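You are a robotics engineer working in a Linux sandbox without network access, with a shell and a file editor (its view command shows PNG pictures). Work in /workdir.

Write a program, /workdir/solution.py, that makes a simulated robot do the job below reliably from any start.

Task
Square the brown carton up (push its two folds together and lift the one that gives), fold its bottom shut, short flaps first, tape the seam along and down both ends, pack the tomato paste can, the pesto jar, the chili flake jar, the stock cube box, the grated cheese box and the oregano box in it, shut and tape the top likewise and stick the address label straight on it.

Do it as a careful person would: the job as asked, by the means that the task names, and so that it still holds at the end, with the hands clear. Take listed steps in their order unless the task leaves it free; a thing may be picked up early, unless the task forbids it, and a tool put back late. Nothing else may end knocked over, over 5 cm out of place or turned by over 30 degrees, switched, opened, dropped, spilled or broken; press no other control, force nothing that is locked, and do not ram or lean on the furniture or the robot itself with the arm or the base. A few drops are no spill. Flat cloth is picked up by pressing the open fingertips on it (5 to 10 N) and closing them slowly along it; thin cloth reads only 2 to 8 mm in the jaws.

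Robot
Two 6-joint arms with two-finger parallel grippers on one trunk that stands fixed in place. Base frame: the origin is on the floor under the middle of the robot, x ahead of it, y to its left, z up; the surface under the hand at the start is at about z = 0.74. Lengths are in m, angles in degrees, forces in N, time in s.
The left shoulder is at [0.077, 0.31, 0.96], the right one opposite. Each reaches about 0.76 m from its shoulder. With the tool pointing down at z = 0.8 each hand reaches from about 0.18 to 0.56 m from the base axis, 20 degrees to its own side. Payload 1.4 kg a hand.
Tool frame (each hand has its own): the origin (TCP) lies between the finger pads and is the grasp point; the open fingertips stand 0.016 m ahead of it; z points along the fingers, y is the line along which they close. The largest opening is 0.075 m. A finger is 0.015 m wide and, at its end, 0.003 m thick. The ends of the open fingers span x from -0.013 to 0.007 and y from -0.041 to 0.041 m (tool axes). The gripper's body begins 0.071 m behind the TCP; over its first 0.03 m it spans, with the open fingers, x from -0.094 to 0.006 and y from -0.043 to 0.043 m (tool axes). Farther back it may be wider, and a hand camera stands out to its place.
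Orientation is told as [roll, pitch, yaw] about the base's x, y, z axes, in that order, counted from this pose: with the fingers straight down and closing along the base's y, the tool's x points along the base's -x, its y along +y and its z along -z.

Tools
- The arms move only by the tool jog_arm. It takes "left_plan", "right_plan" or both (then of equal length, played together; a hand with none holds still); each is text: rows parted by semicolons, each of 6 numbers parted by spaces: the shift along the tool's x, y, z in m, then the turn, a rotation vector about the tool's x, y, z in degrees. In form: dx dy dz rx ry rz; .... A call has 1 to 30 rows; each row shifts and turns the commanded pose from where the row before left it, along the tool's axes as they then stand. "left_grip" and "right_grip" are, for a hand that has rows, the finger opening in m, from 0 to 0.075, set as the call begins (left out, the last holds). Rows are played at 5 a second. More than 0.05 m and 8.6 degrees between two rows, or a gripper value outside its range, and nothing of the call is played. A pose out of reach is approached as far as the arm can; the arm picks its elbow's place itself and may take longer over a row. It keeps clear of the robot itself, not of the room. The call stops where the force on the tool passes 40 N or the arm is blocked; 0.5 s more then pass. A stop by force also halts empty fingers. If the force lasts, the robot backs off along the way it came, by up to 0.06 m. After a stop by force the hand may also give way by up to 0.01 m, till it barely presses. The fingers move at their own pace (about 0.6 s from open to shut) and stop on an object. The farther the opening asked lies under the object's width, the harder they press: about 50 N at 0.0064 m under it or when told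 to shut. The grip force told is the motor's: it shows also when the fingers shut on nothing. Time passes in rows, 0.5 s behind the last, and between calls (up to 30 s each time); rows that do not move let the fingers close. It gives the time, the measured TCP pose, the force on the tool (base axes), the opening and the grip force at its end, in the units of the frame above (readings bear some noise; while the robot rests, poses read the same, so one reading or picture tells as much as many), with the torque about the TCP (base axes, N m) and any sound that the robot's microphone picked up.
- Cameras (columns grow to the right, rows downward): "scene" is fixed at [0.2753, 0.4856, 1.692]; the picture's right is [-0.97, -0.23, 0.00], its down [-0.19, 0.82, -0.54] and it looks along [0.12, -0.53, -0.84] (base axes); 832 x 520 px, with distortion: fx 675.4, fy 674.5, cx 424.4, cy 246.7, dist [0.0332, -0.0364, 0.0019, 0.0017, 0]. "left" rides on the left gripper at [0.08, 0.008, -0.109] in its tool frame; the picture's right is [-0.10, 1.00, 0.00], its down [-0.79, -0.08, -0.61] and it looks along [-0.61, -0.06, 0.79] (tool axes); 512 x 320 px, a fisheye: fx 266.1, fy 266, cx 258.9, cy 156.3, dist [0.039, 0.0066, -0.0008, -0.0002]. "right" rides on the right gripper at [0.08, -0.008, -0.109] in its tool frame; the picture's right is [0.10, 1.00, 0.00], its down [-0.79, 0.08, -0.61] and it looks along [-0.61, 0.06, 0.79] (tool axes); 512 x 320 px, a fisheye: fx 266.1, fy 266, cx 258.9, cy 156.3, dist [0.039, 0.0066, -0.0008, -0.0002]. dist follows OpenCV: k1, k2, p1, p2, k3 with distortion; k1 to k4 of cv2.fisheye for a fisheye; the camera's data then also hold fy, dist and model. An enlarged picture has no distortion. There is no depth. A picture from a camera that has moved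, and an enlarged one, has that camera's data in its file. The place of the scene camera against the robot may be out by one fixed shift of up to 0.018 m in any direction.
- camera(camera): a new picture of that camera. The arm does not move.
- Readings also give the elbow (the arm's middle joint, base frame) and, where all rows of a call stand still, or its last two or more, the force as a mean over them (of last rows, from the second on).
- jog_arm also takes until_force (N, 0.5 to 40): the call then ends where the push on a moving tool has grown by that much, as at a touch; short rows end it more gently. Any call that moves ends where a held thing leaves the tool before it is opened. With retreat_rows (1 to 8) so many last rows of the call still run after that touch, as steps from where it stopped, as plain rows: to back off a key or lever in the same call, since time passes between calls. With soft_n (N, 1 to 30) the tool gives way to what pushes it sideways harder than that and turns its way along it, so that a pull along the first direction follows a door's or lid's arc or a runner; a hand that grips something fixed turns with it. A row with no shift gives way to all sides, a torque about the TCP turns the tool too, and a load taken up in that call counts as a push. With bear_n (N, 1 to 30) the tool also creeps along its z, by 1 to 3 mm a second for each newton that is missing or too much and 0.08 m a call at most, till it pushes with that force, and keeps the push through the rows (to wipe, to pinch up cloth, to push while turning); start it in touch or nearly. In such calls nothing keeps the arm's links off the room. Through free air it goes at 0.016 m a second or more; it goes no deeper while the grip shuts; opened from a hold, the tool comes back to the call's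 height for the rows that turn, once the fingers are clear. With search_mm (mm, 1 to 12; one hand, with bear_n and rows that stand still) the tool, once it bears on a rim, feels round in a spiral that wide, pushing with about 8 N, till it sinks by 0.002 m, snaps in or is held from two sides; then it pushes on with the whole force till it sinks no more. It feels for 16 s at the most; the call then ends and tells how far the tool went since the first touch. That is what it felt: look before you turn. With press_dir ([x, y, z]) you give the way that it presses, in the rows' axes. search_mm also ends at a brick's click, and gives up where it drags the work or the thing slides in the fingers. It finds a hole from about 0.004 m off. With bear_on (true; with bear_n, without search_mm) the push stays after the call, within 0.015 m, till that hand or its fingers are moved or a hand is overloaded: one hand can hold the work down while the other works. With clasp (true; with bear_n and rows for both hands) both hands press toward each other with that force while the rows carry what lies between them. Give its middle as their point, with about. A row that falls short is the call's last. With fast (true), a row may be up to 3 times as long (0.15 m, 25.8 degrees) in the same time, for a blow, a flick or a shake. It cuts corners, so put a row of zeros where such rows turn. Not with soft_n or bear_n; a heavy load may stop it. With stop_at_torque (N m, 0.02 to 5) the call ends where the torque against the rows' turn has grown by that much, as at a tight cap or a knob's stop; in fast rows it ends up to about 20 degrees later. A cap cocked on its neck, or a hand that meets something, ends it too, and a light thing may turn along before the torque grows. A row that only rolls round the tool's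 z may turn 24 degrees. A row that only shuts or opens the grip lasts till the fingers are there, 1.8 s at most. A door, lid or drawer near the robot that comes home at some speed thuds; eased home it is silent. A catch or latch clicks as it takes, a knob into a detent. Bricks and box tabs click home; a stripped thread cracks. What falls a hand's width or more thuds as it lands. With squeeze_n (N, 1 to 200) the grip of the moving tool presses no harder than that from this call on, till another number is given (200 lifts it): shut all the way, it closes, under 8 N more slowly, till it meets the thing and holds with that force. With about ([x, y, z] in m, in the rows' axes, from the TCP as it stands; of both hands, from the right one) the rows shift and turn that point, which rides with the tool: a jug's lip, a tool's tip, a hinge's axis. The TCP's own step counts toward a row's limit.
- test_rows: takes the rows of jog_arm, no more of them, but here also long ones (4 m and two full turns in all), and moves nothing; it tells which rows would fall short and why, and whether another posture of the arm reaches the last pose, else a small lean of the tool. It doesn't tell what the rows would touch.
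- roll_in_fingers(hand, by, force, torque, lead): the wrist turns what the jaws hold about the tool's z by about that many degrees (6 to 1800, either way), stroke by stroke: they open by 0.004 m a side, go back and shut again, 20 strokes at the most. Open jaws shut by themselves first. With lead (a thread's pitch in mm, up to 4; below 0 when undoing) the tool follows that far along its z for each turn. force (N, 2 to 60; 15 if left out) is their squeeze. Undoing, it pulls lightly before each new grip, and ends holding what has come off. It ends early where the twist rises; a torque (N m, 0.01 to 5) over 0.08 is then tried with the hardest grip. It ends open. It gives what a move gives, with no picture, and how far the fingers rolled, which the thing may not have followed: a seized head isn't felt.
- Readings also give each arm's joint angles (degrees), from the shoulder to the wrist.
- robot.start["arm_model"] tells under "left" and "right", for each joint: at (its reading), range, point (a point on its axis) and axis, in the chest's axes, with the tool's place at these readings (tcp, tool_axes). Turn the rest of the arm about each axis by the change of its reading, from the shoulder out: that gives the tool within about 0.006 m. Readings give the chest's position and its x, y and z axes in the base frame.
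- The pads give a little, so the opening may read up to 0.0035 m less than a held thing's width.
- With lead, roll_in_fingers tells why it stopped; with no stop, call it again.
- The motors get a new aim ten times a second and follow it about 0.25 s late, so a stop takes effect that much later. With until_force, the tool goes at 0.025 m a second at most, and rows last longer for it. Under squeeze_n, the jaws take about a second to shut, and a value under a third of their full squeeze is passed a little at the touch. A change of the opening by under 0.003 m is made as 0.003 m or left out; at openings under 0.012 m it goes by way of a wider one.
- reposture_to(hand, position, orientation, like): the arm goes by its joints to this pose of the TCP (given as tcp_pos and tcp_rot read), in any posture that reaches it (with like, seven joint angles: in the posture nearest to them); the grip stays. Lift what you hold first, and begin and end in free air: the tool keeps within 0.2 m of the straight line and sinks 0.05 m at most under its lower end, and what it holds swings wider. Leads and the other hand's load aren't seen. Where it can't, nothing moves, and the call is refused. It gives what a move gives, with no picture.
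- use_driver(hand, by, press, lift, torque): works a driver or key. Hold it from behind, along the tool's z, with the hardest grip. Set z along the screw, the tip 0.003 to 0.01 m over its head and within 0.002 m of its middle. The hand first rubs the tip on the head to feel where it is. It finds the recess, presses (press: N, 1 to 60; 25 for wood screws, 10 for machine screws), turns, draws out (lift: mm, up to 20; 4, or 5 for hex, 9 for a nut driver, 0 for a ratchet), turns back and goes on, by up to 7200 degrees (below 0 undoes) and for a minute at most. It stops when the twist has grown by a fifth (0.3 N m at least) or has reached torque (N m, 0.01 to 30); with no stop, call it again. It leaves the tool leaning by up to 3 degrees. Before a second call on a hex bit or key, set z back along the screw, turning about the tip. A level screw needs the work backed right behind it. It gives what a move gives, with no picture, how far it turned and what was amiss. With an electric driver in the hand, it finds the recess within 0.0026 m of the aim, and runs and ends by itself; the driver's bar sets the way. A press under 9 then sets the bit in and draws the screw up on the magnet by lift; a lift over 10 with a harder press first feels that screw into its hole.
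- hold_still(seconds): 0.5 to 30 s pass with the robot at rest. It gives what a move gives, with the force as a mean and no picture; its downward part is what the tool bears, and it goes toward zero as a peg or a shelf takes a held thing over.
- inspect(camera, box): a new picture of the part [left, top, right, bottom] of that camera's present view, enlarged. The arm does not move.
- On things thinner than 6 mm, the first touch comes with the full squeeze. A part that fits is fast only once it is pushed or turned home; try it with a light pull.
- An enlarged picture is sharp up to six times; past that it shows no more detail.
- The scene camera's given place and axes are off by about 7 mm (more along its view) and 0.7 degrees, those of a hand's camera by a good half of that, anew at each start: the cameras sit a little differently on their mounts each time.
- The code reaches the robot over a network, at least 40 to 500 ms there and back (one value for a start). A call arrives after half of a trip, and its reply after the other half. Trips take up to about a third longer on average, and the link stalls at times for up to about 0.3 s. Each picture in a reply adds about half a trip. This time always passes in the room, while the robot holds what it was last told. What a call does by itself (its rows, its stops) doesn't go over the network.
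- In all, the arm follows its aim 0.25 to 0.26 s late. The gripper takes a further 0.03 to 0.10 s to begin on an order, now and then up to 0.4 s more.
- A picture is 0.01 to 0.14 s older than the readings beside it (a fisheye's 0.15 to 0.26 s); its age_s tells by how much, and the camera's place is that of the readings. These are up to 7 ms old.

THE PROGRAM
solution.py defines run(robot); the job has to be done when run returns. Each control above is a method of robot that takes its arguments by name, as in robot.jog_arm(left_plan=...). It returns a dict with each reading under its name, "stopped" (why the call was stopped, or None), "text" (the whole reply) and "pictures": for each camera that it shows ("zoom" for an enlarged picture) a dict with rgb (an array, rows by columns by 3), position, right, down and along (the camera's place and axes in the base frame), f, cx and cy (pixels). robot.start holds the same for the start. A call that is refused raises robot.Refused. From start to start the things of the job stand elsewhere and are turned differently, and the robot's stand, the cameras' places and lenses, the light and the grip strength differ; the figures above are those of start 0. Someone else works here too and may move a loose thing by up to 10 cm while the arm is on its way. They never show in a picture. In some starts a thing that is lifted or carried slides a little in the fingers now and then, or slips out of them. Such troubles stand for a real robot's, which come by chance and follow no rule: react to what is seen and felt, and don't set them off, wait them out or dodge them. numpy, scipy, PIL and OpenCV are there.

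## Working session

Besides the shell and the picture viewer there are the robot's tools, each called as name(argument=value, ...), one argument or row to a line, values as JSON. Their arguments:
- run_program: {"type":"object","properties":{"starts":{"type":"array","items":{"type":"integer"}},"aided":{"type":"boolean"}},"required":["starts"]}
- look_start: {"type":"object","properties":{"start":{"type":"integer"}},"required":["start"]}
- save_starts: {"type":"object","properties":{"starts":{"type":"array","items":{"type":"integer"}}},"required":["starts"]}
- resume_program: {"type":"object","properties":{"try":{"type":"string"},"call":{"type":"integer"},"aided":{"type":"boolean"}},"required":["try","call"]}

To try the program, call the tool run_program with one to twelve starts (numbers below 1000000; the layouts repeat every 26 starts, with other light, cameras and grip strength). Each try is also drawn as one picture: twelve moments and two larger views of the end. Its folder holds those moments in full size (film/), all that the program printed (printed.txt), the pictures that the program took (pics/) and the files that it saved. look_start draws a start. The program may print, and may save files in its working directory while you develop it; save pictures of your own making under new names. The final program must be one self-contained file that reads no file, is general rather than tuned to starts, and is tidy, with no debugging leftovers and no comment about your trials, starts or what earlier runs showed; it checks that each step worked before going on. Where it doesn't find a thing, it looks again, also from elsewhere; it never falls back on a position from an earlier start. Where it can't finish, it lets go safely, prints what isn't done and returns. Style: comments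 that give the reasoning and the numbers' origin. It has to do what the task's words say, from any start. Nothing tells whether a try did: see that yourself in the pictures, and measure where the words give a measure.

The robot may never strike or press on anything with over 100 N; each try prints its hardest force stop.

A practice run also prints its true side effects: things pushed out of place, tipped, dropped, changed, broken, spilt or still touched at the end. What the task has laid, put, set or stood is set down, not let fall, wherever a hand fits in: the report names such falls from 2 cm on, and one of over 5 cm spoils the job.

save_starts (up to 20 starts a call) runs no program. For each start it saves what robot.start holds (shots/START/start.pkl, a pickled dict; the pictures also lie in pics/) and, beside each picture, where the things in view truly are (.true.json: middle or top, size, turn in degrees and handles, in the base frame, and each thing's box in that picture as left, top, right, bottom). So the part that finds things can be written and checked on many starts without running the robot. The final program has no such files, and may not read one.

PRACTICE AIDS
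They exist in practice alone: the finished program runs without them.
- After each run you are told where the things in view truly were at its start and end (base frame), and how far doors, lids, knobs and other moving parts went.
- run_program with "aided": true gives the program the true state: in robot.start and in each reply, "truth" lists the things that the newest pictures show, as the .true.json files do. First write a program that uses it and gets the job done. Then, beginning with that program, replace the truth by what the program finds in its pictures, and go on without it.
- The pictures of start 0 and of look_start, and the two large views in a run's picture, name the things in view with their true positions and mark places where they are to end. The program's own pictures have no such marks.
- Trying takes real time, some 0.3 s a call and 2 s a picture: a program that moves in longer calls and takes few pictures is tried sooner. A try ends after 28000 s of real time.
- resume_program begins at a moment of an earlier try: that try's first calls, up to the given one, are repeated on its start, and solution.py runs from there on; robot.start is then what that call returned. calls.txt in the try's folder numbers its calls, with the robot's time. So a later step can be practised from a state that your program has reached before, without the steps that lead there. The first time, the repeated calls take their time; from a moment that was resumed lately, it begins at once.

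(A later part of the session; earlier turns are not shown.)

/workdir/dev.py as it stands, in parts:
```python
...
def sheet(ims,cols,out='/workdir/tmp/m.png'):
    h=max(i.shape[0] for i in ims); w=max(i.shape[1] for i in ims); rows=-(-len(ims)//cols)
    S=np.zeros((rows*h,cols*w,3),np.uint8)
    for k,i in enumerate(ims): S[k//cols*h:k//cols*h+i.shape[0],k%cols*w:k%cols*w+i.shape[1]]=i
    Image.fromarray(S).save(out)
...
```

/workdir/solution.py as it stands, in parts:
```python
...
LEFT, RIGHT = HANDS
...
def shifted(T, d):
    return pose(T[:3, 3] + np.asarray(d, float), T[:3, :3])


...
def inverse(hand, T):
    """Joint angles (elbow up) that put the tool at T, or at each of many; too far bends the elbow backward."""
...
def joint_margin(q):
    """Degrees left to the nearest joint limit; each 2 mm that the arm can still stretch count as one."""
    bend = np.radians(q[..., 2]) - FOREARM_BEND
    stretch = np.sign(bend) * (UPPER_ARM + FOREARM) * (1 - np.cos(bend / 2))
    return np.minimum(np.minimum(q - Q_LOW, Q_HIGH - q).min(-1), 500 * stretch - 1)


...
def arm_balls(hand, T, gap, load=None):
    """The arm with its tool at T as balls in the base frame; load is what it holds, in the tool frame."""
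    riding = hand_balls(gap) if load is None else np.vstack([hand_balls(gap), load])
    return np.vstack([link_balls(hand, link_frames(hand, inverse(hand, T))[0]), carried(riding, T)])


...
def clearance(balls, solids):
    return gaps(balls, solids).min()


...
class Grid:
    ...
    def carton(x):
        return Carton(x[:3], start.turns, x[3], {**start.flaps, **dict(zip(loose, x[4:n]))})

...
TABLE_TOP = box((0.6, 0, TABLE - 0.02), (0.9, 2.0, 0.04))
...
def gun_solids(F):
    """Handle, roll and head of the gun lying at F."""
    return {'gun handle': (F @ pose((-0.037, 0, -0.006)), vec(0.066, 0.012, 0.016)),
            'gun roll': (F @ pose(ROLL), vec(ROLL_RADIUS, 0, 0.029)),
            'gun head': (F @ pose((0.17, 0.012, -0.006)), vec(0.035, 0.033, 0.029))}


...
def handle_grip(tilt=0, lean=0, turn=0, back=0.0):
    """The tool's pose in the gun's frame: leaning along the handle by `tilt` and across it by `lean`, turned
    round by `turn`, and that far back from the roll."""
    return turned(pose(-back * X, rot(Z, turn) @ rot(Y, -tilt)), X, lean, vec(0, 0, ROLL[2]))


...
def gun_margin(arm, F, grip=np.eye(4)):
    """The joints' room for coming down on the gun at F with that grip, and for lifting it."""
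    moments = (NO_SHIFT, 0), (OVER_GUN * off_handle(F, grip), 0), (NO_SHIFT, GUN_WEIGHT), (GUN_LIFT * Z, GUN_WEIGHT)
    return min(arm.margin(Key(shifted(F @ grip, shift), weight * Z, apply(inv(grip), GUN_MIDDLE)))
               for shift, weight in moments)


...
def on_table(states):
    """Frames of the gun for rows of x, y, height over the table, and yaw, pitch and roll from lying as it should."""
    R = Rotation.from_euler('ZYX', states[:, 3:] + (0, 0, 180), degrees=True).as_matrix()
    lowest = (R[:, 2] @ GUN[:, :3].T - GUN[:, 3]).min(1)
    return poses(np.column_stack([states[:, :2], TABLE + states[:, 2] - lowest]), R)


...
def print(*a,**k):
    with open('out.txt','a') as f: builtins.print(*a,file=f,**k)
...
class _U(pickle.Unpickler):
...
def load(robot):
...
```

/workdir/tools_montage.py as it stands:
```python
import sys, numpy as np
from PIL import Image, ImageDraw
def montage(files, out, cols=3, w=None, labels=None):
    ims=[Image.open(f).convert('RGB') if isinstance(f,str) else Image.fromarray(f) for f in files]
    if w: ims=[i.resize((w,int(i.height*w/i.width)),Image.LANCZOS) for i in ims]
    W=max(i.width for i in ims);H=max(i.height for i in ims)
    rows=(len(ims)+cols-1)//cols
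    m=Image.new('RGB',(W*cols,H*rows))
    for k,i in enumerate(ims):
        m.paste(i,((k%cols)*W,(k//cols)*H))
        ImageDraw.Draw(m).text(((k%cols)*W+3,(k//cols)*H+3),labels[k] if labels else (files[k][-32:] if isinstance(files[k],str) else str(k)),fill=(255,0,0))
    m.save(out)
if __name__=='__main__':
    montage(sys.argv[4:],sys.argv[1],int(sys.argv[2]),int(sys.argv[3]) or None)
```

```bash
cd /workdir && cat src/job.py
```

```text
TRUNK = [box((0.02, 0, 0.83), (0.25, 0.8, 0.05)), box((0.0, 0, 1.3), (0.06, 0.06, 0.9))]     # shelf and mast
TABLE_TOP = box((0.6, 0, TABLE - 0.02), (0.9, 2.0, 0.04))
BOARD_TOP = TABLE + 0.009           # of the two wooden boards that the goods and the tape gun lie on
PLACE_SCALE = vec(1, 0.7, 0.003)    # how much x, y and a degree of turn count when places are compared
AMPLE = 0.55                        # a merit with which a step is carried out as the carton stands


def rate(step, floor=-np.inf):
    """Let a step plan, and return its least merit (1 is ample, under 0 fails).

    A step is a generator: it yields merits while it plans, then None, and then moves the arms.
    """
    worst = 2.0
    for merit in step:
        if merit is None or min(worst, merit) <= floor:
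            return worst if merit is None else min(worst, merit)
        worst = min(worst, merit)
    return worst


def perform(step):
    for _ in step:
        pass


def best_of(steps, count=14):
    """Of (label, step) in the order of liking, the first with ample merit or else the best: merit, label, step."""
    best = (0.0, None, None)
    for label, step in itertools.islice(steps, count):
        merit = rate(step, best[0] + 0.05 * bool(best[0]))
        if merit > best[0] + 0.05 * bool(best[0]):
            best = (merit, label, step)
        if merit > AMPLE:
            break
    return best


def area(low, high, height):
    return np.array([(x, y, height) for x in np.linspace(low[0], high[0], 8) for y in np.linspace(low[1], high[1], 8)])


def wall_at(y):
    """The room's wall at the table's right end."""
    return box((0.5, y - 0.1, 1.1), (1.6, 0.2, 1.0))


class Job:
    """What is known of the table, and the ways to look at it."""

    def __init__(self, robot):
        self.bot = Bot(robot)
        self.arms = self.bot.arms
        self.carton = self.gun = self.gun_home = self.label = self.label_skew = self.table_edge = None
        self.gun_grip = None        # the tool's pose in the gun's frame
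        self.roll_gripped = None    # how high the camera saw the gun's roll right after that grip
        self.gun_astray = None      # round which place the gun is to be sought, from its fall till it is back on its board
        self.packed = {}            # name: solid, in the carton's frame
        self.taken = None           # name of the one in the left hand, and the tool's pose where it was gripped
        self.fall = None            # over which place of the table a thing has left the fingers
        self.doubted = {}           # name: where a last look before gripping did not show it
        self.setbacks = []          # where the carton stood, or was slid to, each time that the present step got no further
        self.goods_seen = False     # whether nothing has gone amiss since the last look at the goods
        # Solids of all else around.  Till they are found, keep over 0.1 m and short of the instruction card.
        self.things = {'clutter': box((0.6, 0, TABLE + 0.05), (0.9, 2.0, 0.1)),
                       'card': box((0.82, 0, 0.95), (0.4, 1.2, 0.4)),
                       'wall': wall_at(-0.66)}

    def around(self, *but):
        """All that the arms must keep clear of, except the carton and the things named."""
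        return TRUNK + [TABLE_TOP] + self.others(*but)

    def others(self, *but):
        return [solid for name, solid in self.things.items() if name not in but]

    def everything(self):
        return self.around() + (self.carton.panels if self.carton else [])

    def travel(self, goals, grips=None, rest=0):
        self.bot.travel(goals, self.everything(), grips, rest=rest)

    def park(self, *hands):
        if hands:
            self.travel({h: parked(h) for h in hands})

    def withdraw(self):
        """Out of whatever the hands have run into: ease off, draw back along the fingers and upward, and park."""
        for hand, arm in self.arms.items():
            if arm.weight:
                self.bot.play({hand: [arm.aim] * 8}, {hand: 0.0})
                if arm.gap < 0.008:
                    arm.load = arm.weight = None
                    if hand == LEFT:
                        self.fall = arm.goal.T[:2, 3]
                    else:
                        self.gun_astray = arm.goal.T[:2, 3]
            for back in (0.0, 0.015, 0.025, 0.04):
                # Fingers that are shut on a flap would drag the carton along.
                grip = {hand: 0.02} if arm.load is None and arm.grip == 0 and arm.gap > 0.0015 else None
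                key = eased(arm.goal, back * unit(Z - 1.2 * arm.goal.T[:3, 2]))
                try:
                    self.bot.move({hand: [key]}, grip, step=0.01, rest=2)
                except Trouble:
                    continue
        self.park(*HANDS)

    def room(self, carton, frames=None):
        """Merit of the carton's place, or of its poses on a way: 15 mm from other things is ample."""
        edges = np.vstack([apply(F, half * (a, 0, b)) for F, half in carton.panels for a in np.linspace(-1, 1, 9)
                           for b in (-1, 0, 1)])
        balls = np.column_stack([apply(inv(carton.T), edges), np.full(len(edges), BOARD / 2)])
        return min(clearance(carried(balls, T), self.others() + [SHELF]) for T in frames or [carton.T]) / 0.015

    def footing(self, carton):
        """Merit of its stand on the table.  A corner may overhang, the more the broader the carton stands."""
        walls = np.vstack([apply(F, half * CORNERS) for F, half in carton.panels[::3]])
        return (walls[:, 0].min() - self.table_edge + (0.005, 0.025, 0.005, 0.05)[carton.turns]) / 0.015

    def look(self, hand, points, count=1, direction=-Z, distance=0.3, earlier=()):
        """Pictures from `count` places that between them show the points, above all those not yet well seen."""
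        arm, views = self.arms[hand], []
        if count and arm.weight:
            raise Trouble('the %s hand is not free to look' % hand)
        for _ in range(count):
            wanted = np.ones(len(points))
            for view in [*earlier, *views]:
                near = np.linalg.norm(points - view.T[:3, 3], axis=1) < 1.4 * distance
                wanted *= np.where(near & view.shows(points), 0.3, 1)
            aside = 0.3 * rot(Z, 137 * (len(earlier) + len(views))) @ X * bool(earlier or views)
            self.travel({hand: vantage(arm, points, wanted, unit(direction) + aside, distance, self.everything(),
                                       self.arms[OTHER[hand]].balls())}, {hand: OPEN}, rest=2)
            views.append(self.bot.picture(hand))
            views[-1].screens = self.carton.panels if self.carton else []
        return views

    def search(self, hand, name, views, points, finder, enough):
        """What the finder finds in the views; if it is not clearly there, look from elsewhere and add to them."""
        for more in (0, 1, 1, 2):
            views += self.look(hand, points, more, earlier=views)
            score, found = finder()
            if isinstance(found, np.ndarray): trace('found', self, name, score, found)  #D
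            if score > enough:
                return found
        raise Trouble('the %s is not to be seen' % name)

    def seek(self, hand, name, views, parts, low, high, angles=(0,), enough=0.3):
        return self.search(hand, name, views, area(low, high, parts[0][0][0][2, 3]),
                           lambda: find(views, parts, low, high, angles, cell=0.003), enough)

    def doubt(self, name, T):
        """A last look has not shown the thing at T: give up, unless it has been found there again since it last did not."""
        before, self.doubted[name] = self.doubted.get(name), T[:3, 3]
        if before is None or np.linalg.norm(before - T[:3, 3]) > 0.008:
            raise Trouble('the %s is no longer where it was' % name)

    def look_at_carton(self, *guesses):
        """See with the empty hands how the carton stands, in one of the ways guessed; the first is the likeliest."""
        guesses, views, hands = guesses or [self.carton], [], [h for h in HANDS if self.arms[h].load is None]
        # Where a hand stands, the carton is not.
        both = np.vstack([arm.balls() for arm in self.arms.values()])
        obstacles = self.around() + [panel for guess in guesses for panel in guess.panels if clearance(both, [panel]) > 0]
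        points = np.vstack([guess.corners for guess in guesses])
        self.park(*(h for h in HANDS if h not in hands))
        for ahead, distance, enough in ((0.35, 0.38, 0.72), (0.9, 0.44, 0.66), (0.0, 0.32, 0.55)):
            goals, avoid = {}, np.array([(*guesses[0].middle[:2], z, 0.01) for z in (0.95, 1.0, 1.05, 1.1, 1.15)])
            avoid = np.vstack([avoid] + [self.arms[h].balls() for h in HANDS if h not in hands])
            for hand in hands:
                goals[hand] = vantage(self.arms[hand], points, np.ones(len(points)), (ahead, -0.8 * SIDE[hand], -1),
                                      distance, obstacles, avoid)
                avoid = np.vstack([avoid, self.arms[hand].balls(goals[hand], OPEN)])
            self.bot.travel(goals, obstacles, {h: OPEN for h in hands}, rest=2)
            views += [self.bot.picture(hand) for hand in hands]
            fits = [fit_carton(views, guess) for guess in guesses]
            best = max(fits, key=lambda fit: fit[0] + 10 * (fit is fits[0]))
            _, share, carton = second_thoughts(views, best) if best[1] < 0.78 else best
            trace('carton', self, [(best[0], share, carton)] + fits, views)  #D
            if share > enough and len(views) > 1:
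                self.carton = carton
                return
        raise Trouble('the carton does not stand in any way that was foreseen')

    def places(self, liked, turns=0):
        """The carton at places that have room for it, the nearest to one of the liked ones first."""
        grid = np.array(list(itertools.product(np.arange(self.table_edge + 0.05, 0.61, 0.02), np.arange(-0.24, 0.13, 0.03),
                                               range(-24, 43, 6))))
        cost = cdist(grid * PLACE_SCALE, np.array(liked) * PLACE_SCALE).min(1)
        cost += 0.15 * np.linalg.norm((grid - self.carton.place) * PLACE_SCALE, axis=1)
        offered = np.zeros((0, 3))
        for place in grid[np.argsort(cost)]:
            # Near neighbours of a place that did not do are skipped, or the search would get nowhere.
            if cdist([place * PLACE_SCALE], offered).min(initial=1) > 0.012 + 0.002 * len(offered):
                carton = max((self.carton.at(place + y * Y, turns) for y in (0, 0.012, -0.012)),
                             key=lambda c: min(self.room(c), 1))
                if self.footing(carton) > AMPLE and self.room(carton) > AMPLE:
                    offered = np.vstack([offered, place * PLACE_SCALE])
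                    yield carton

    def expect(self, step, *outcomes):
        """Carry out a planned step, and then see which of the outcomes it had."""
        try:
            perform(step)
            self.carton = outcomes[0]
        except Trouble as trouble:
            print('Backing off:', trouble)
            self.withdraw()
            outcomes = outcomes[::-1]
        self.look_at_carton(*outcomes)

    def balked(self, carton):
        """Whether the present step has failed twice with the carton standing so."""
        return sum(np.linalg.norm((place - carton.place) * PLACE_SCALE) < 0.025 for place in self.setbacks) > 1

    def do(self, step, liked, *arguments):
        """Carry out a step.  If the arms cannot where the carton stands, slide it first to where they can."""
        def by_way_of(there):
            yield from itertools.takewhile(lambda merit: merit is not None, step(self, there, *arguments))
            yield from slide(self, self.carton, there)

        enough, there = AMPLE, None
        for moves in range(5):
            plan = step(self, self.carton, *arguments)
            here = min(rate(plan, 0.0), 0.1 if self.balked(self.carton) else 2)
            trace('note', self, step.__name__, self.carton.place, here)  #D
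            if here > enough or moves == 4:
                break
            if there:
                self.setbacks.append(there.place)
            merit, there, move = best_of(((carton, by_way_of(carton))
                                          for carton in self.places(liked) if not self.balked(carton)),
                                         14 * min(1 + len(self.setbacks), 5))
            if there is None or merit < here + 0.15 and here > 0:
                break
            trace('note', self, 'slide', there.place, merit)  #D
            self.expect(move, there, self.carton)
            if np.linalg.norm((there.place - self.carton.place) * PLACE_SCALE) < 0.025:
                enough = 0.25
        if here <= 0:
            raise Trouble('the arms find no way to do it')
        perform(plan)
```

```bash
cd /workdir && export PYTHONPATH=$PYTHONPATH:/workdir && python3 - <<'P'
from dev import *
d=glob.glob('runs/146*')[0]
sheet([np.array(Image.open(d+'/pics/%d_right.png'%n).convert('RGB')) for n in (296,298,301,303)],2)
P
```

```text
(no output)
```

View /workdir/tmp/m.png

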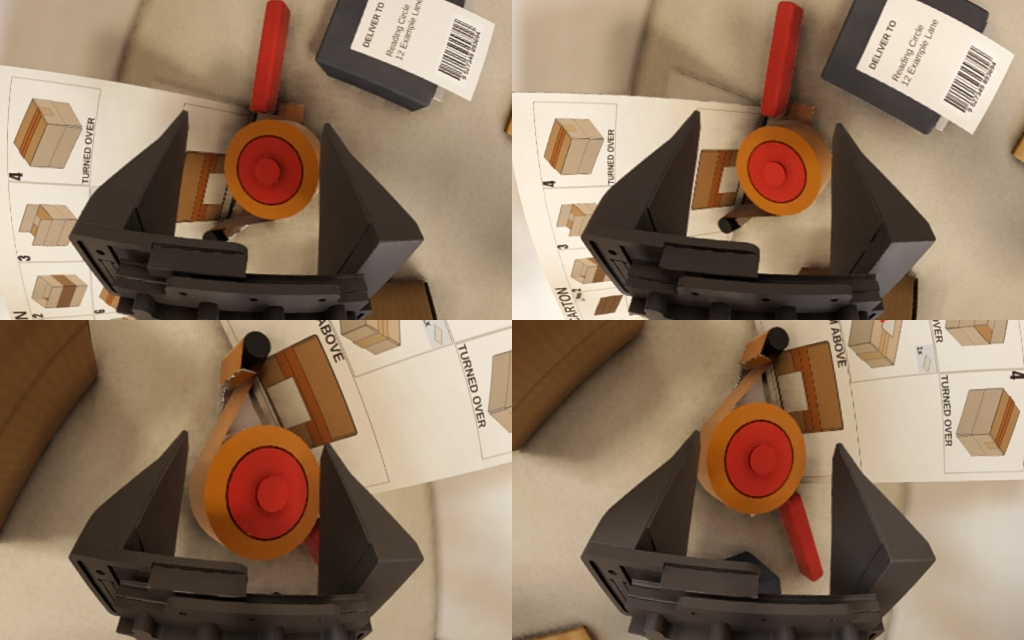

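```bash
cd /workdir && cat > tmp/t6.py <<'P'
import time,glob
exec(open('/workdir/solution.py').read())
import builtins; print=builtins.print
trace=lambda *a:None
f=[f for f in glob.glob('/workdir/runs/146*/ck_*')][0]
job=_U(open(f,'rb')).load()
job.gun=shifted(on_table(np.array([(0.744,-0.39,0,101,0,-22)],float))[0],0*Z); print(job.gun[:3,3]); job.gun[2,3]=0.77
job.things.update(gun_solids(job.gun))
for n,s in job.things.items(): print(n,s[0][:3,3],s[1])
arm=job.arms[RIGHT]
stances=list(itertools.product(range(-45,61,15),range(-180,180,15),(0,180),(0,0.03,0.055)))
grips=np.array([handle_grip(*s) for s in stances]); m=joint_margin(inverse(RIGHT,job.gun@grips)); dz=(job.gun@grips)[:,2,2]
for i in np.nonzero((m>0)&(dz<-0.2))[0]:
    b=arm_balls(RIGHT,job.gun@grips[i],0.06)
    print(stances[i],'%.0f %.2f gm %.0f'%(m[i],dz[i],gun_margin(arm,job.gun,grips[i])),{n[:6]:round(1000*clearance(b,[s])) for n,s in {**job.things,'table':TABLE_TOP}.items() if clearance(b,[s])<0.01 and n!='gun handle'},round(1000*clearance(b,job.carton.panels)))
P
python3 tmp/t6.py 2>&1 | cut -c1-170 | head -70
```

```text
[ 0.744 -0.39   0.789]
card [ 0.801 -0.144  0.867] [0.02 0.22 0.15]
wall [ 0.5   -0.944  1.1  ] [0.8 0.1 0.5]
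feeder [ 0.631 -0.492  0.777] [0.06  0.059 0.037]
label [ 0.564 -0.493  0.815] [0.015 0.038 0.002]
gun board [ 0.401 -0.629  0.744] [0.165 0.075 0.005]
chili flake jar [0.351 0.147 0.784] [0.021 0.    0.035]
grated cheese box [0.452 0.242 0.778] [0.03  0.022 0.029]
pesto jar [0.447 0.144 0.782] [0.027 0.    0.033]
stock cube box [0.549 0.238 0.764] [0.033 0.021 0.015]
tomato paste can [0.545 0.138 0.78 ] [0.026 0.    0.031]
oregano box [0.353 0.246 0.774] [0.028 0.018 0.025]
cloth [0.64  0.405 0.78 ] [0.11 0.   0.04]
goods board [0.448 0.191 0.744] [0.145 0.1   0.005]
gun handle [ 0.749 -0.427  0.776] [0.066 0.012 0.016]
gun roll [ 0.701 -0.312  0.765] [0.055 0.    0.029]
gun head [ 0.72  -0.221  0.78 ] [0.035 0.033 0.029]
(-45, -45, 180, 0) 3 -0.28 gm 3 {'card': -17, 'gun ro': -41, 'gun he': -8, 'table': -20} -36
(-45, -45, 180, 0.03) 1 -0.28 gm 1 {'card': -19, 'feeder': 0, 'gun ro': -37, 'table': -20} -15
(-30, -45, 180, 0) 18 -0.34 gm 18 {'card': 0, 'feeder': -4, 'gun ro': -40, 'table': -10} -8
(-30, -45, 180, 0.03) 15 -0.34 gm 15 {'card': 5, 'feeder': -6, 'gun ro': -40, 'table': -10} 11
(-30, -45, 180, 0.055) 12 -0.34 gm 12 {'card': 3, 'feeder': -6, 'gun ro': -32, 'table': -10} 27
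(-30, -30, 180, 0) 10 -0.53 gm 11 {'card': -5, 'gun ro': -41, 'table': -8} 7
(-30, -30, 180, 0.03) 8 -0.53 gm 8 {'card': -4, 'gun ro': -41, 'table': -8} 21
(-30, -30, 180, 0.055) 5 -0.53 gm 5 {'card': -6, 'feeder': -4, 'gun ro': -33, 'table': -8} 33
(-15, -45, 180, 0) 22 -0.38 gm 19 {'card': 5, 'feeder': -9, 'gun ro': -37, 'table': -3} 21
(-15, -45, 180, 0.03) 21 -0.38 gm 18 {'feeder': -9, 'gun ro': -37, 'table': -3} 45
(-15, -45, 180, 0.055) 19 -0.38 gm 17 {'feeder': -16, 'gun ro': -24, 'table': -3} 60
(-15, -30, 180, 0) 18 -0.59 gm 16 {'card': -1, 'gun ro': -37, 'table': -3} 32
(-15, -30, 180, 0.03) 14 -0.59 gm 14 {'card': 9, 'feeder': 6, 'gun ro': -33, 'table': -3} 53
(-15, -30, 180, 0.055) 10 -0.59 gm 10 {'feeder': -16, 'gun ro': -22, 'table': -3} 68
(0, -45, 0, 0) 12 -0.39 gm 12 {'card': 9, 'feeder': -35, 'label': -2, 'table': -3} 113
(0, -45, 0, 0.03) 5 -0.39 gm 5 {'feeder': -35, 'label': 3, 'table': -3} 129
(0, -45, 180, 0) 20 -0.39 gm 17 {'card': 5, 'feeder': -16, 'gun ro': -34, 'table': -3} 54
(0, -45, 180, 0.03) 19 -0.39 gm 15 {'feeder': -16, 'gun ro': -22, 'table': -3} 78
(0, -45, 180, 0.055) 18 -0.39 gm 14 {'feeder': -19, 'label': 3, 'gun ro': -4, 'table': -3} 93
(0, -30, 0, 0) 0 -0.62 gm 0 {'card': 8, 'feeder': -19, 'table': -4} 113
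(0, -30, 180, 0) 16 -0.62 gm 13 {'card': 2, 'feeder': 9, 'gun ro': -30, 'table': -4} 65
(0, -30, 180, 0.03) 13 -0.62 gm 10 {'feeder': -8, 'gun ro': -23, 'table': -4} 86
(0, -30, 180, 0.055) 8 -0.62 gm 8 {'feeder': -18, 'gun ro': -4, 'table': -4} 100
(15, -45, 0, 0) 24 -0.38 gm 24 {'feeder': -33, 'label': 9, 'gun ro': 9, 'table': -4} 88
(15, -45, 0, 0.03) 18 -0.38 gm 18 {'feeder': -32, 'label': -5, 'table': -4} 106
(15, -45, 0, 0.055) 12 -0.38 gm 12 {'feeder': -32, 'label': -3, 'table': -4} 121
(15, -45, 180, 0) 17 -0.38 gm 12 {'card': 6, 'feeder': -24, 'label': 8, 'gun ro': -21, 'table': -4} 90
(15, -45, 180, 0.03) 15 -0.38 gm 10 {'feeder': -24, 'label': -5, 'gun ro': -3, 'table': -4} 108
(15, -45, 180, 0.055) 11 -0.38 gm 9 {'feeder': -32, 'label': -2, 'table': -4} 123
(15, -30, 0, 0) 14 -0.59 gm 14 {'card': 10, 'feeder': -29, 'table': -4} 96
(15, -30, 0, 0.03) 7 -0.59 gm 8 {'feeder': -24, 'table': -4} 111
(15, -30, 0, 0.055) 2 -0.59 gm 2 {'feeder': -20, 'table': -4} 122
(15, -30, 180, 0) 10 -0.59 gm 7 {'card': 1, 'feeder': -5, 'gun ro': -18, 'table': -4} 99
(15, -30, 180, 0.03) 4 -0.59 gm 4 {'feeder': -17, 'gun ro': -6, 'table': -4} 112
(30, -45, 0, 0) 30 -0.34 gm 30 {'feeder': -32, 'gun ro': -10, 'gun he': 2, 'table': -4} 53
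(30, -45, 0, 0.03) 25 -0.34 gm 25 {'feeder': -44, 'gun ro': -10, 'table': -4} 76
(30, -45, 0, 0.055) 20 -0.34 gm 20 {'feeder': -40, 'label': 4, 'gun ro': -10, 'table': -4} 91
(30, -45, 180, 0) 9 -0.34 gm 3 {'card': 5, 'feeder': -25, 'label': -1, 'gun ro': -3, 'table': -4} 116
(30, -45, 180, 0.03) 1 -0.34 gm -0 {'feeder': -31, 'label': 3, 'table': -4} 129
(30, -30, 0, 0) 20 -0.53 gm 20 {'card': 10, 'feeder': -28, 'gun ro': -6, 'gun he': 1, 'table': -4} 61
(30, -30, 0, 0.03) 15 -0.53 gm 15 {'feeder': -27, 'gun ro': -2, 'table': -4} 83
(30, -30, 0, 0.055) 10 -0.53 gm 11 {'feeder': -27, 'gun ro': -2, 'table': -4} 97
(30, -15, 0, 0) 1 -0.69 gm 1 {'card': 5, 'feeder': -15, 'gun ro': 2, 'gun he': 5, 'table': -2} 71
(45, -45, 0, 0) 28 -0.28 gm 28 {'feeder': -11, 'gun ro': -21, 'gun he': -22, 'table': -4} 20
(45, -45, 0, 0.03) 24 -0.28 gm 24 {'feeder': -40, 'gun ro': -35, 'gun he': 8, 'table': -4} 43
(45, -45, 0, 0.055) 20 -0.28 gm 20 {'feeder': -43, 'gun ro': -35, 'table': -4} 58
(45, -30, 0, 0) 19 -0.44 gm 20 {'card': 8, 'feeder': -10, 'gun ro': -18, 'gun he': -22, 'table': -4} 29
(45, -30, 0, 0.03) 15 -0.44 gm 16 {'feeder': -27, 'gun ro': -32, 'gun he': 8, 'table': -4} 50
(45, -30, 0, 0.055) 12 -0.44 gm 12 {'feeder': -28, 'gun ro': -32, 'table': -4} 66
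(45, -15, 0, 0) 3 -0.56 gm 3 {'card': 1, 'feeder': -6, 'gun ro': -17, 'gun he': -22, 'table': -1} 43
(60, -30, 0, 0) 11 -0.31 gm 12 {'card': -7, 'gun ro': -29, 'gun he': -24, 'table': -2} 5
(60, -30, 0, 0.03) 9 -0.31 gm 9 {'card': -10, 'feeder': -18, 'gun ro': -30, 'gun he': 6, 'table': -2} 18
(60, -30, 0, 0.055) 6 -0.31 gm 7 {'card': -12, 'feeder': -30, 'gun ro': -35, 'table': -2} 30
```

```bash
cd /workdir && grep -n "class Touch" -A95 src/plan.py | cut -c1-140; grep -n "^def slide" -B2 -A50 src/*.py | cut -d- -f2- | cut -c1-140 | head -90
```

```text
3:class Touch:
4-    """One moment of a fingertip's push: where, which way, the force, and how the things stand then."""
5-
6-    def __init__(self, point, push, force, boxes, turn=np.eye(3)):
7-        self.point, self.push, self.force = np.asarray(point, float), unit(push), np.asarray(force, float)
8-        self.boxes, self.turn, self.avoid = boxes, turn, None
9-
10-
11-TIP_CORNERS = vec([0.007, 0.003, 0.016], [0.007, -0.003, 0.016], [-0.005, 0.003, 0.016], [-0.005, -0.003, 0.016])
12-# The corners of the rail plate, the back of the motor and the camera.
13-OUTERMOST = np.array([(x, y, -0.067, 0.013) for x in (-0.083, -0.005) for y in (-0.03, 0.03)] + [PALM[34], PALM[-1]])
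14-
15-
16-def key_at(point, R, at, force=NO_FORCE, firm=NO_FORCE):
17-    return Key(pose(point - R @ at, R), force, at, firm)
18-
19-
20-def fingertip_keys(arm, touches, obstacles, follow=(0.0,), slant=(0, 90), near=0.012, firm=NO_FORCE, suits=None):
21-    """Keys for the shut fingertips along the touches, and how good they are (1 is ample, under 0 fails).
22-
23-    The hand may turn by a share (one of `follow`) of what the touched thing turns.  Of all orientations
24-    the one is taken that keeps farthest from joint limits, obstacles and the rest of the touched thing.
25-    The fingers stand at an angle within `slant` to the push, and `suits` may further rate the way that they point.
26-    """
27-    probes = [touches[i] for i in sorted(set(np.rint(np.linspace(0, len(touches) - 1, 6)).astype(int)))]
28-    turns = {(t, share): from_rotvec(share * rotvec(t.turn)) for t in touches for share in follow}
29-
30-    def keys(R, share, some):
31-        frames = [turns[t, share] @ R for t in some]
32-        at = TIP_CORNERS[np.argmax(TIP_CORNERS @ sum(F.T @ t.push for F, t in zip(frames, some)))]
33-        return [key_at(t.point, F, at, t.force, firm) for F, t in zip(frames, some)]
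34-
35-    def posture(T, touch):
36-        fingers = np.clip(T[..., :3, 2], -1, 1)
37-        angle = np.degrees(np.arccos(np.minimum(fingers @ touch.push, 1)))
38-        rates = [joint_margin(inverse(arm.hand, T)) / 14, 1 + (angle - slant[0]) / 10, 1 + (slant[1] - angle) / 20]
39-        return np.min(rates + ([suits(fingers)] if suits else []), 0)
40-
41-    def fit(balls, touch):
42-        """The hand has to fit in a cone that stands on the contact, with a fifth of the distance to spare."""
43-        away = np.linalg.norm(balls[:, :3] - touch.point, axis=1)
44-        spare = np.where(away > near, distances(balls, touch.boxes) / np.minimum(away + 1e-9, 0.1) / 0.2, 2)
45-        return np.minimum(spare, (distances(balls, obstacles) - 0.004) / 0.02)
46-
47-    def merit(R, share, floor):
48-        worst = 2.0
49-        for key, touch in zip(keys(R, share, probes), probes):
50-            balls = arm.balls(key.T, 0.0)
51-            worst = min(worst, posture(key.T, touch), fit(balls[len(LINKS):], touch).min(),
52-                        clearance(balls[:len(LINKS)], touch.boxes + obstacles) / 0.03,
53-                        2.0 if touch.avoid is None else (apart(balls, touch.avoid) - 0.012) / 0.02)
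54-            if worst <= floor:
55-                return worst
56-            worst = min(worst, arm.margin(key) / 10)
57-            if touch in (touches[0], touches[-1]):
58-                worst = min(worst, arm.margin(eased(key, -0.02 * touch.push)) / 5)      # on the way there and back
59-        return worst
60-
61-    # All orientations are first sifted at once by the joints and by the hand's outermost points.
62-    pool = ORIENTATIONS[ORIENTATIONS[:, :, 2] @ probes[len(probes) // 2].push > 0.1]
63-    shares = np.arange(len(pool)) % len(follow)
64-    bound = np.full(len(pool), 2.0)
65-    for touch in probes:
66-        live = np.nonzero(bound > -0.5)[0]
67-        R = np.array([turns[touch, share] for share in follow])[shares[live]] @ pool[live]
68-        T = poses(touch.point - R @ TIP, R)
69-        bound[live] = np.minimum(bound[live], posture(T, touch))
70-        T, live = T[bound[live] > -0.5], live[bound[live] > -0.5]
71-        places = (OUTERMOST[:, :3] @ T[:, :3, :3].transpose(0, 2, 1) + T[:, None, :3, 3]).reshape(-1, 3)
72-        balls = np.column_stack([places, np.tile(OUTERMOST[:, 3], len(live))])
73-        bound[live] = np.minimum(bound[live], fit(balls, touch).reshape(-1, len(OUTERMOST)).min(1))
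74-    best = (-1.0, pool[0], follow[0])
75-    for i in np.argsort(-bound)[:400]:
76-        if bound[i] > best[0]:
77-            best = max(best, (merit(pool[i], follow[shares[i]], best[0]), pool[i], follow[shares[i]]), key=first)
78-    for spread in np.linspace(9, 1.5, 70 if best[0] > -0.6 else 0):
79-        R = from_rotvec(CHANCE.normal(size=3) * spread) @ best[1]
80-        best = max(best, (merit(R, best[2], best[0]), R, best[2]), key=first)
81-    return keys(*best[1:], touches), best[0]
82-
83-
84-def eased(key, shift=NO_FORCE):
85-    """The key without its force, and shifted."""
86-    return Key(shifted(key.T, shift), NO_FORCE, key.at)
87-
88-
89-def crowding(balls, solids):
90-    """Grows steeply as the balls near any of the solids: by 1 for each that they touch."""
91-    return np.exp(-np.maximum(gaps(balls, solids).min(1), -0.03) / 0.006).sum()
92-
93-
94-def strain(arm, T):
95-    """Likewise for the joint limits."""
96-    return 2 * math.exp(-max(arm.margin(T), -30) / 4)
97-
98-
136-
137-
src/turn.py:138:def slide(job, carton, goal):
139-    if carton.shear < 45:
140-        yield from drag(job, carton, goal)
141-    elif carton.limp:
142-        yield from by_flaps(job, carton, goal)
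143-    else:
144-        (heights, squeeze), frames = SLIDES[carton.turns], [blend(carton.T, goal.T, s) for s in np.linspace(0, 1, 6)]
145-        merit, _, step = best_of((height, clasp(job, carton, frames, height * Z, squeeze)) for height in heights)
146-        yield merit
147-        yield
148-        perform(step)
149-
150-
151-def tumble(job, carton, goal):
152-    """Tip the carton a quarter turn away from the robot.
153-
154-    The tips take it behind its middle.  As they rise, its weight turns it between them with its far lower
155-    edge trailing on the table; that edge swings through under the tips, and as they sink again it takes
156-    the carton the rest of the way.
157-    """
158-    T, u, ahead = carton.T, carton.along, carton.across
159-    edge = vec(*carton.place[:2], TABLE) + ahead * ((carton.corners - carton.middle) @ ahead).max()
160-    spot = 0.005 * Z - 0.052 * ahead
161-    held, lever = spot @ T[:3, :3], edge - carton.middle - spot
162-    over = math.degrees(math.atan2(lever @ ahead, -lever[2]))
163-
164-    def tipped(tilt, share=1.0):
165-        return turned(turned(T, u, tilt, edge), Z, share * (goal.place[2] - carton.place[2]), edge)
166-
167-    def landing(tilt):
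168-        return shifted(tipped(tilt), (goal.middle - tipped(90)[:3, 3]) * (1, 1, 0))
169-
170-    yield (apply(landing(90) @ inv(T), [edge + s * u for s in (-HALF[0], HALF[0])])[:, 0].min() - job.table_edge) / 0.01
171-    swung = min(90.0, over + 27)
172-    way = (apply(landing(swung), held) - carton.middle - spot) * (1, 1, 0)
173-    frames = []
174-    for tilt in np.linspace(0, over, 9):
175-        share = np.clip((tilt - 5) / (over - 5), 0, 1)
176-        F = tipped(tilt, share)
177-        frames.append(shifted(F, (carton.middle + spot - apply(F, held)) * (1, 1, 0) + share * (way + 0.007 * Z)))
178-    frames.append(shifted(landing(swung), apply(frames[-1], held) - apply(landing(swung), held)))
179-    frames += [landing(tilt) for tilt in np.linspace(swung, 90, 1 + int((95 - swung) / 6))]
180-    yield from clasp(job, carton, frames + [shifted(frames[-1], -0.002 * Z)], spot, 14)
181-
182-
183-def tip_over(job, carton, liked):
184-    """Turn the carton a quarter turn away from the robot and set it down near one of the liked places."""
185-    if carton.turns == 1:
186-        # Its trailing edge lets a tumbling carton be steered only so far.
187-        liked = [np.r_[place[0], carton.place[1:] + np.clip(place[1:] - carton.place[1:], (-0.05, -12), (0.05, 12))]
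188-                 for place in liked]
```

```bash
cd /workdir && cat tools_edit.py && grep -n "def steer" -A32 src/bot.py | cut -c1-135 && grep -n "^def drag" -A40 src/*.py | cut -c1-150 | head -60; grep -n "def distances" -A22 src/shape.py; grep -n "def gaps" -A22 src/shape.py
```

```text
import re
def cut(f,name):
    s=open(f).read(); i=s.index('def %s('%name); m=re.search(r'\n\n\n(?=def |[A-Z#])',s[i:])
    s=s[:i].rstrip('\n')+'\n'+(s[i+m.start()+1:] if m else ''); open(f,'w').write(s)
def sub(f,a,b,n=1):
    s=open(f).read(); assert a in s,(f,a); open(f,'w').write(s.replace(a,b) if n==0 else s.replace(a,b,n))
def add(f,t): open(f,'a').write(t)
211:    def steer(self, paths, gain=0.8, limit=0.025, step=0.02):
212-        """Go key by key, and aim each beyond its place by what the ones before were missed.
213-
214-        A newton more than reckoned bends a wrist by up to 5 mm at the fingertip; this takes it out again.
215-        """
216-        trims = {h: np.zeros(3) for h in paths}
217-        for keys in zip(*paths.values()):
218-            self.move({h: [self.arms[h].trimmed(k, trims[h])] for h, k in zip(paths, keys)}, step=step)
219-            for hand, key in zip(paths, keys):
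220-                miss = self.arms[hand].miss(key)
221-                if np.linalg.norm(miss) > 0.032:
222-                    raise Trouble('the %s hand is held up at %s' % (hand, np.round(apply(key.T, key.at), 2)))
223-                trim = trims[hand] - gain * miss
224-                trim -= key.firm * (key.firm @ trim)
225-                trims[hand] = trim * min(1.0, limit / (np.linalg.norm(trim) + 1e-9))
226-            trace('steer', self, paths, keys)  #D
227-
228-    def travel(self, goals, obstacles, grips=None, room=0.025, rest=0):
229-        """Go by the joints to far poses, round the obstacles and the other arm."""
230-        def lacks_room(arm, grip):
231-            return clearance(arm.balls(gap=grip), obstacles) < min(0.015, clearance(arm.balls(), obstacles) - 0.002)
232-
233-        # Fingers shut before they set out.  They open on the way, or at its end if there is no room where it begins.
234-        grips = grips or {}
235-        shutting = {h: grip for h, grip in grips.items() if grip < self.arms[h].gap - 0.02}
236-        late = {h: grip for h, grip in grips.items() if lacks_room(self.arms[h], grip)}
237-        if shutting:
238-            self.play({h: [self.arms[h].aim] * 2 for h in shutting}, shutting)
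239-        if late:
240-            self.travel(goals, obstacles, {h: grips[h] for h in grips if h not in late}, room)
241-            return self.play({h: [self.arms[h].aim] * 3 for h in late}, late)
242-        ways = {h: self.route(h, T, obstacles, room, grips.get(h)) for h, T in goals.items()}
243-        if len(goals) == 2 and not (all(ways.values()) and self.pass_each_other(ways)):
src/square.py:168:def drag(job, flat, goal):
src/square.py-169-    """Slide the flat carton under two fingertips; their rubber holds better than the table does."""
src/square.py-170-    ways = [flat.at(flat.place + share * (goal.place - flat.place)) for share in np.linspace(0, 1, 6)]
src/square.py-171-    yield min(job.room(way) for way in ways[1:]) + 0.5
src/square.py-172-    keys, fence = {}, box(flat.middle, (0.3, 0.01, 0.7), flat.place[2])         # it keeps the hands apart
src/square.py-173-    for hand, arm in job.arms.items():
src/square.py-174-        points = [way.middle + SIDE[hand] * 0.1 * way.along for way in ways]
src/square.py-175-        pull = 3.0 * unit(points[-1] - points[0] + 1e-6 * X)
src/square.py-176-        touches = [Touch(point, -Z, pull - 6 * Z, [TABLE_TOP], rot(Z, way.place[2] - flat.place[2]))
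src/square.py-177-                   for point, way in zip(points, ways)]
src/square.py-178-
src/square.py-179-        def suits(fingers):
src/square.py-180-            """Slanted fingers give way to a top that is higher than thought, but past 40 degrees their rubber no longer
src/square.py-181-            holds.  They must not point the way that they go, or they would wedge on the card."""
src/square.py-182-            slant, ahead = np.degrees(np.arccos(-fingers @ Z)), np.degrees(np.arcsin(fingers @ unit(pull)))
src/square.py-183-            return np.min([1 + (slant - 31) / 12, 1 + (36 - slant) / 8, 1 + (4 - ahead) / 40], 0)
src/square.py-184-
src/square.py-185-        keys[hand], merit = fingertip_keys(arm, touches, job.others() + TRUNK + [fence], (1.0,), firm=Z, suits=suits)
src/square.py-186-        yield merit
src/square.py-187-    yield
src/square.py-188-    job.travel({h: eased(keys[h][0], 0.03 * Z).T for h in HANDS}, {h: 0.0 for h in HANDS})
src/square.py-189-    job.bot.move({h: [eased(keys[h][0], -0.003 * Z), Key(keys[h][0].T, -6 * Z, keys[h][0].at)] for h in HANDS}, step=0.008)
src/square.py-190-    job.bot.steer({h: keys[h][1:] + [Key(keys[h][-1].T, -6 * Z, keys[h][-1].at, Z)] for h in HANDS}, 0.6, step=0.008)
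src/square.py-191-    job.bot.move({h: [eased(keys[h][-1]), eased(keys[h][-1], 0.04 * Z)] for h in HANDS})
```

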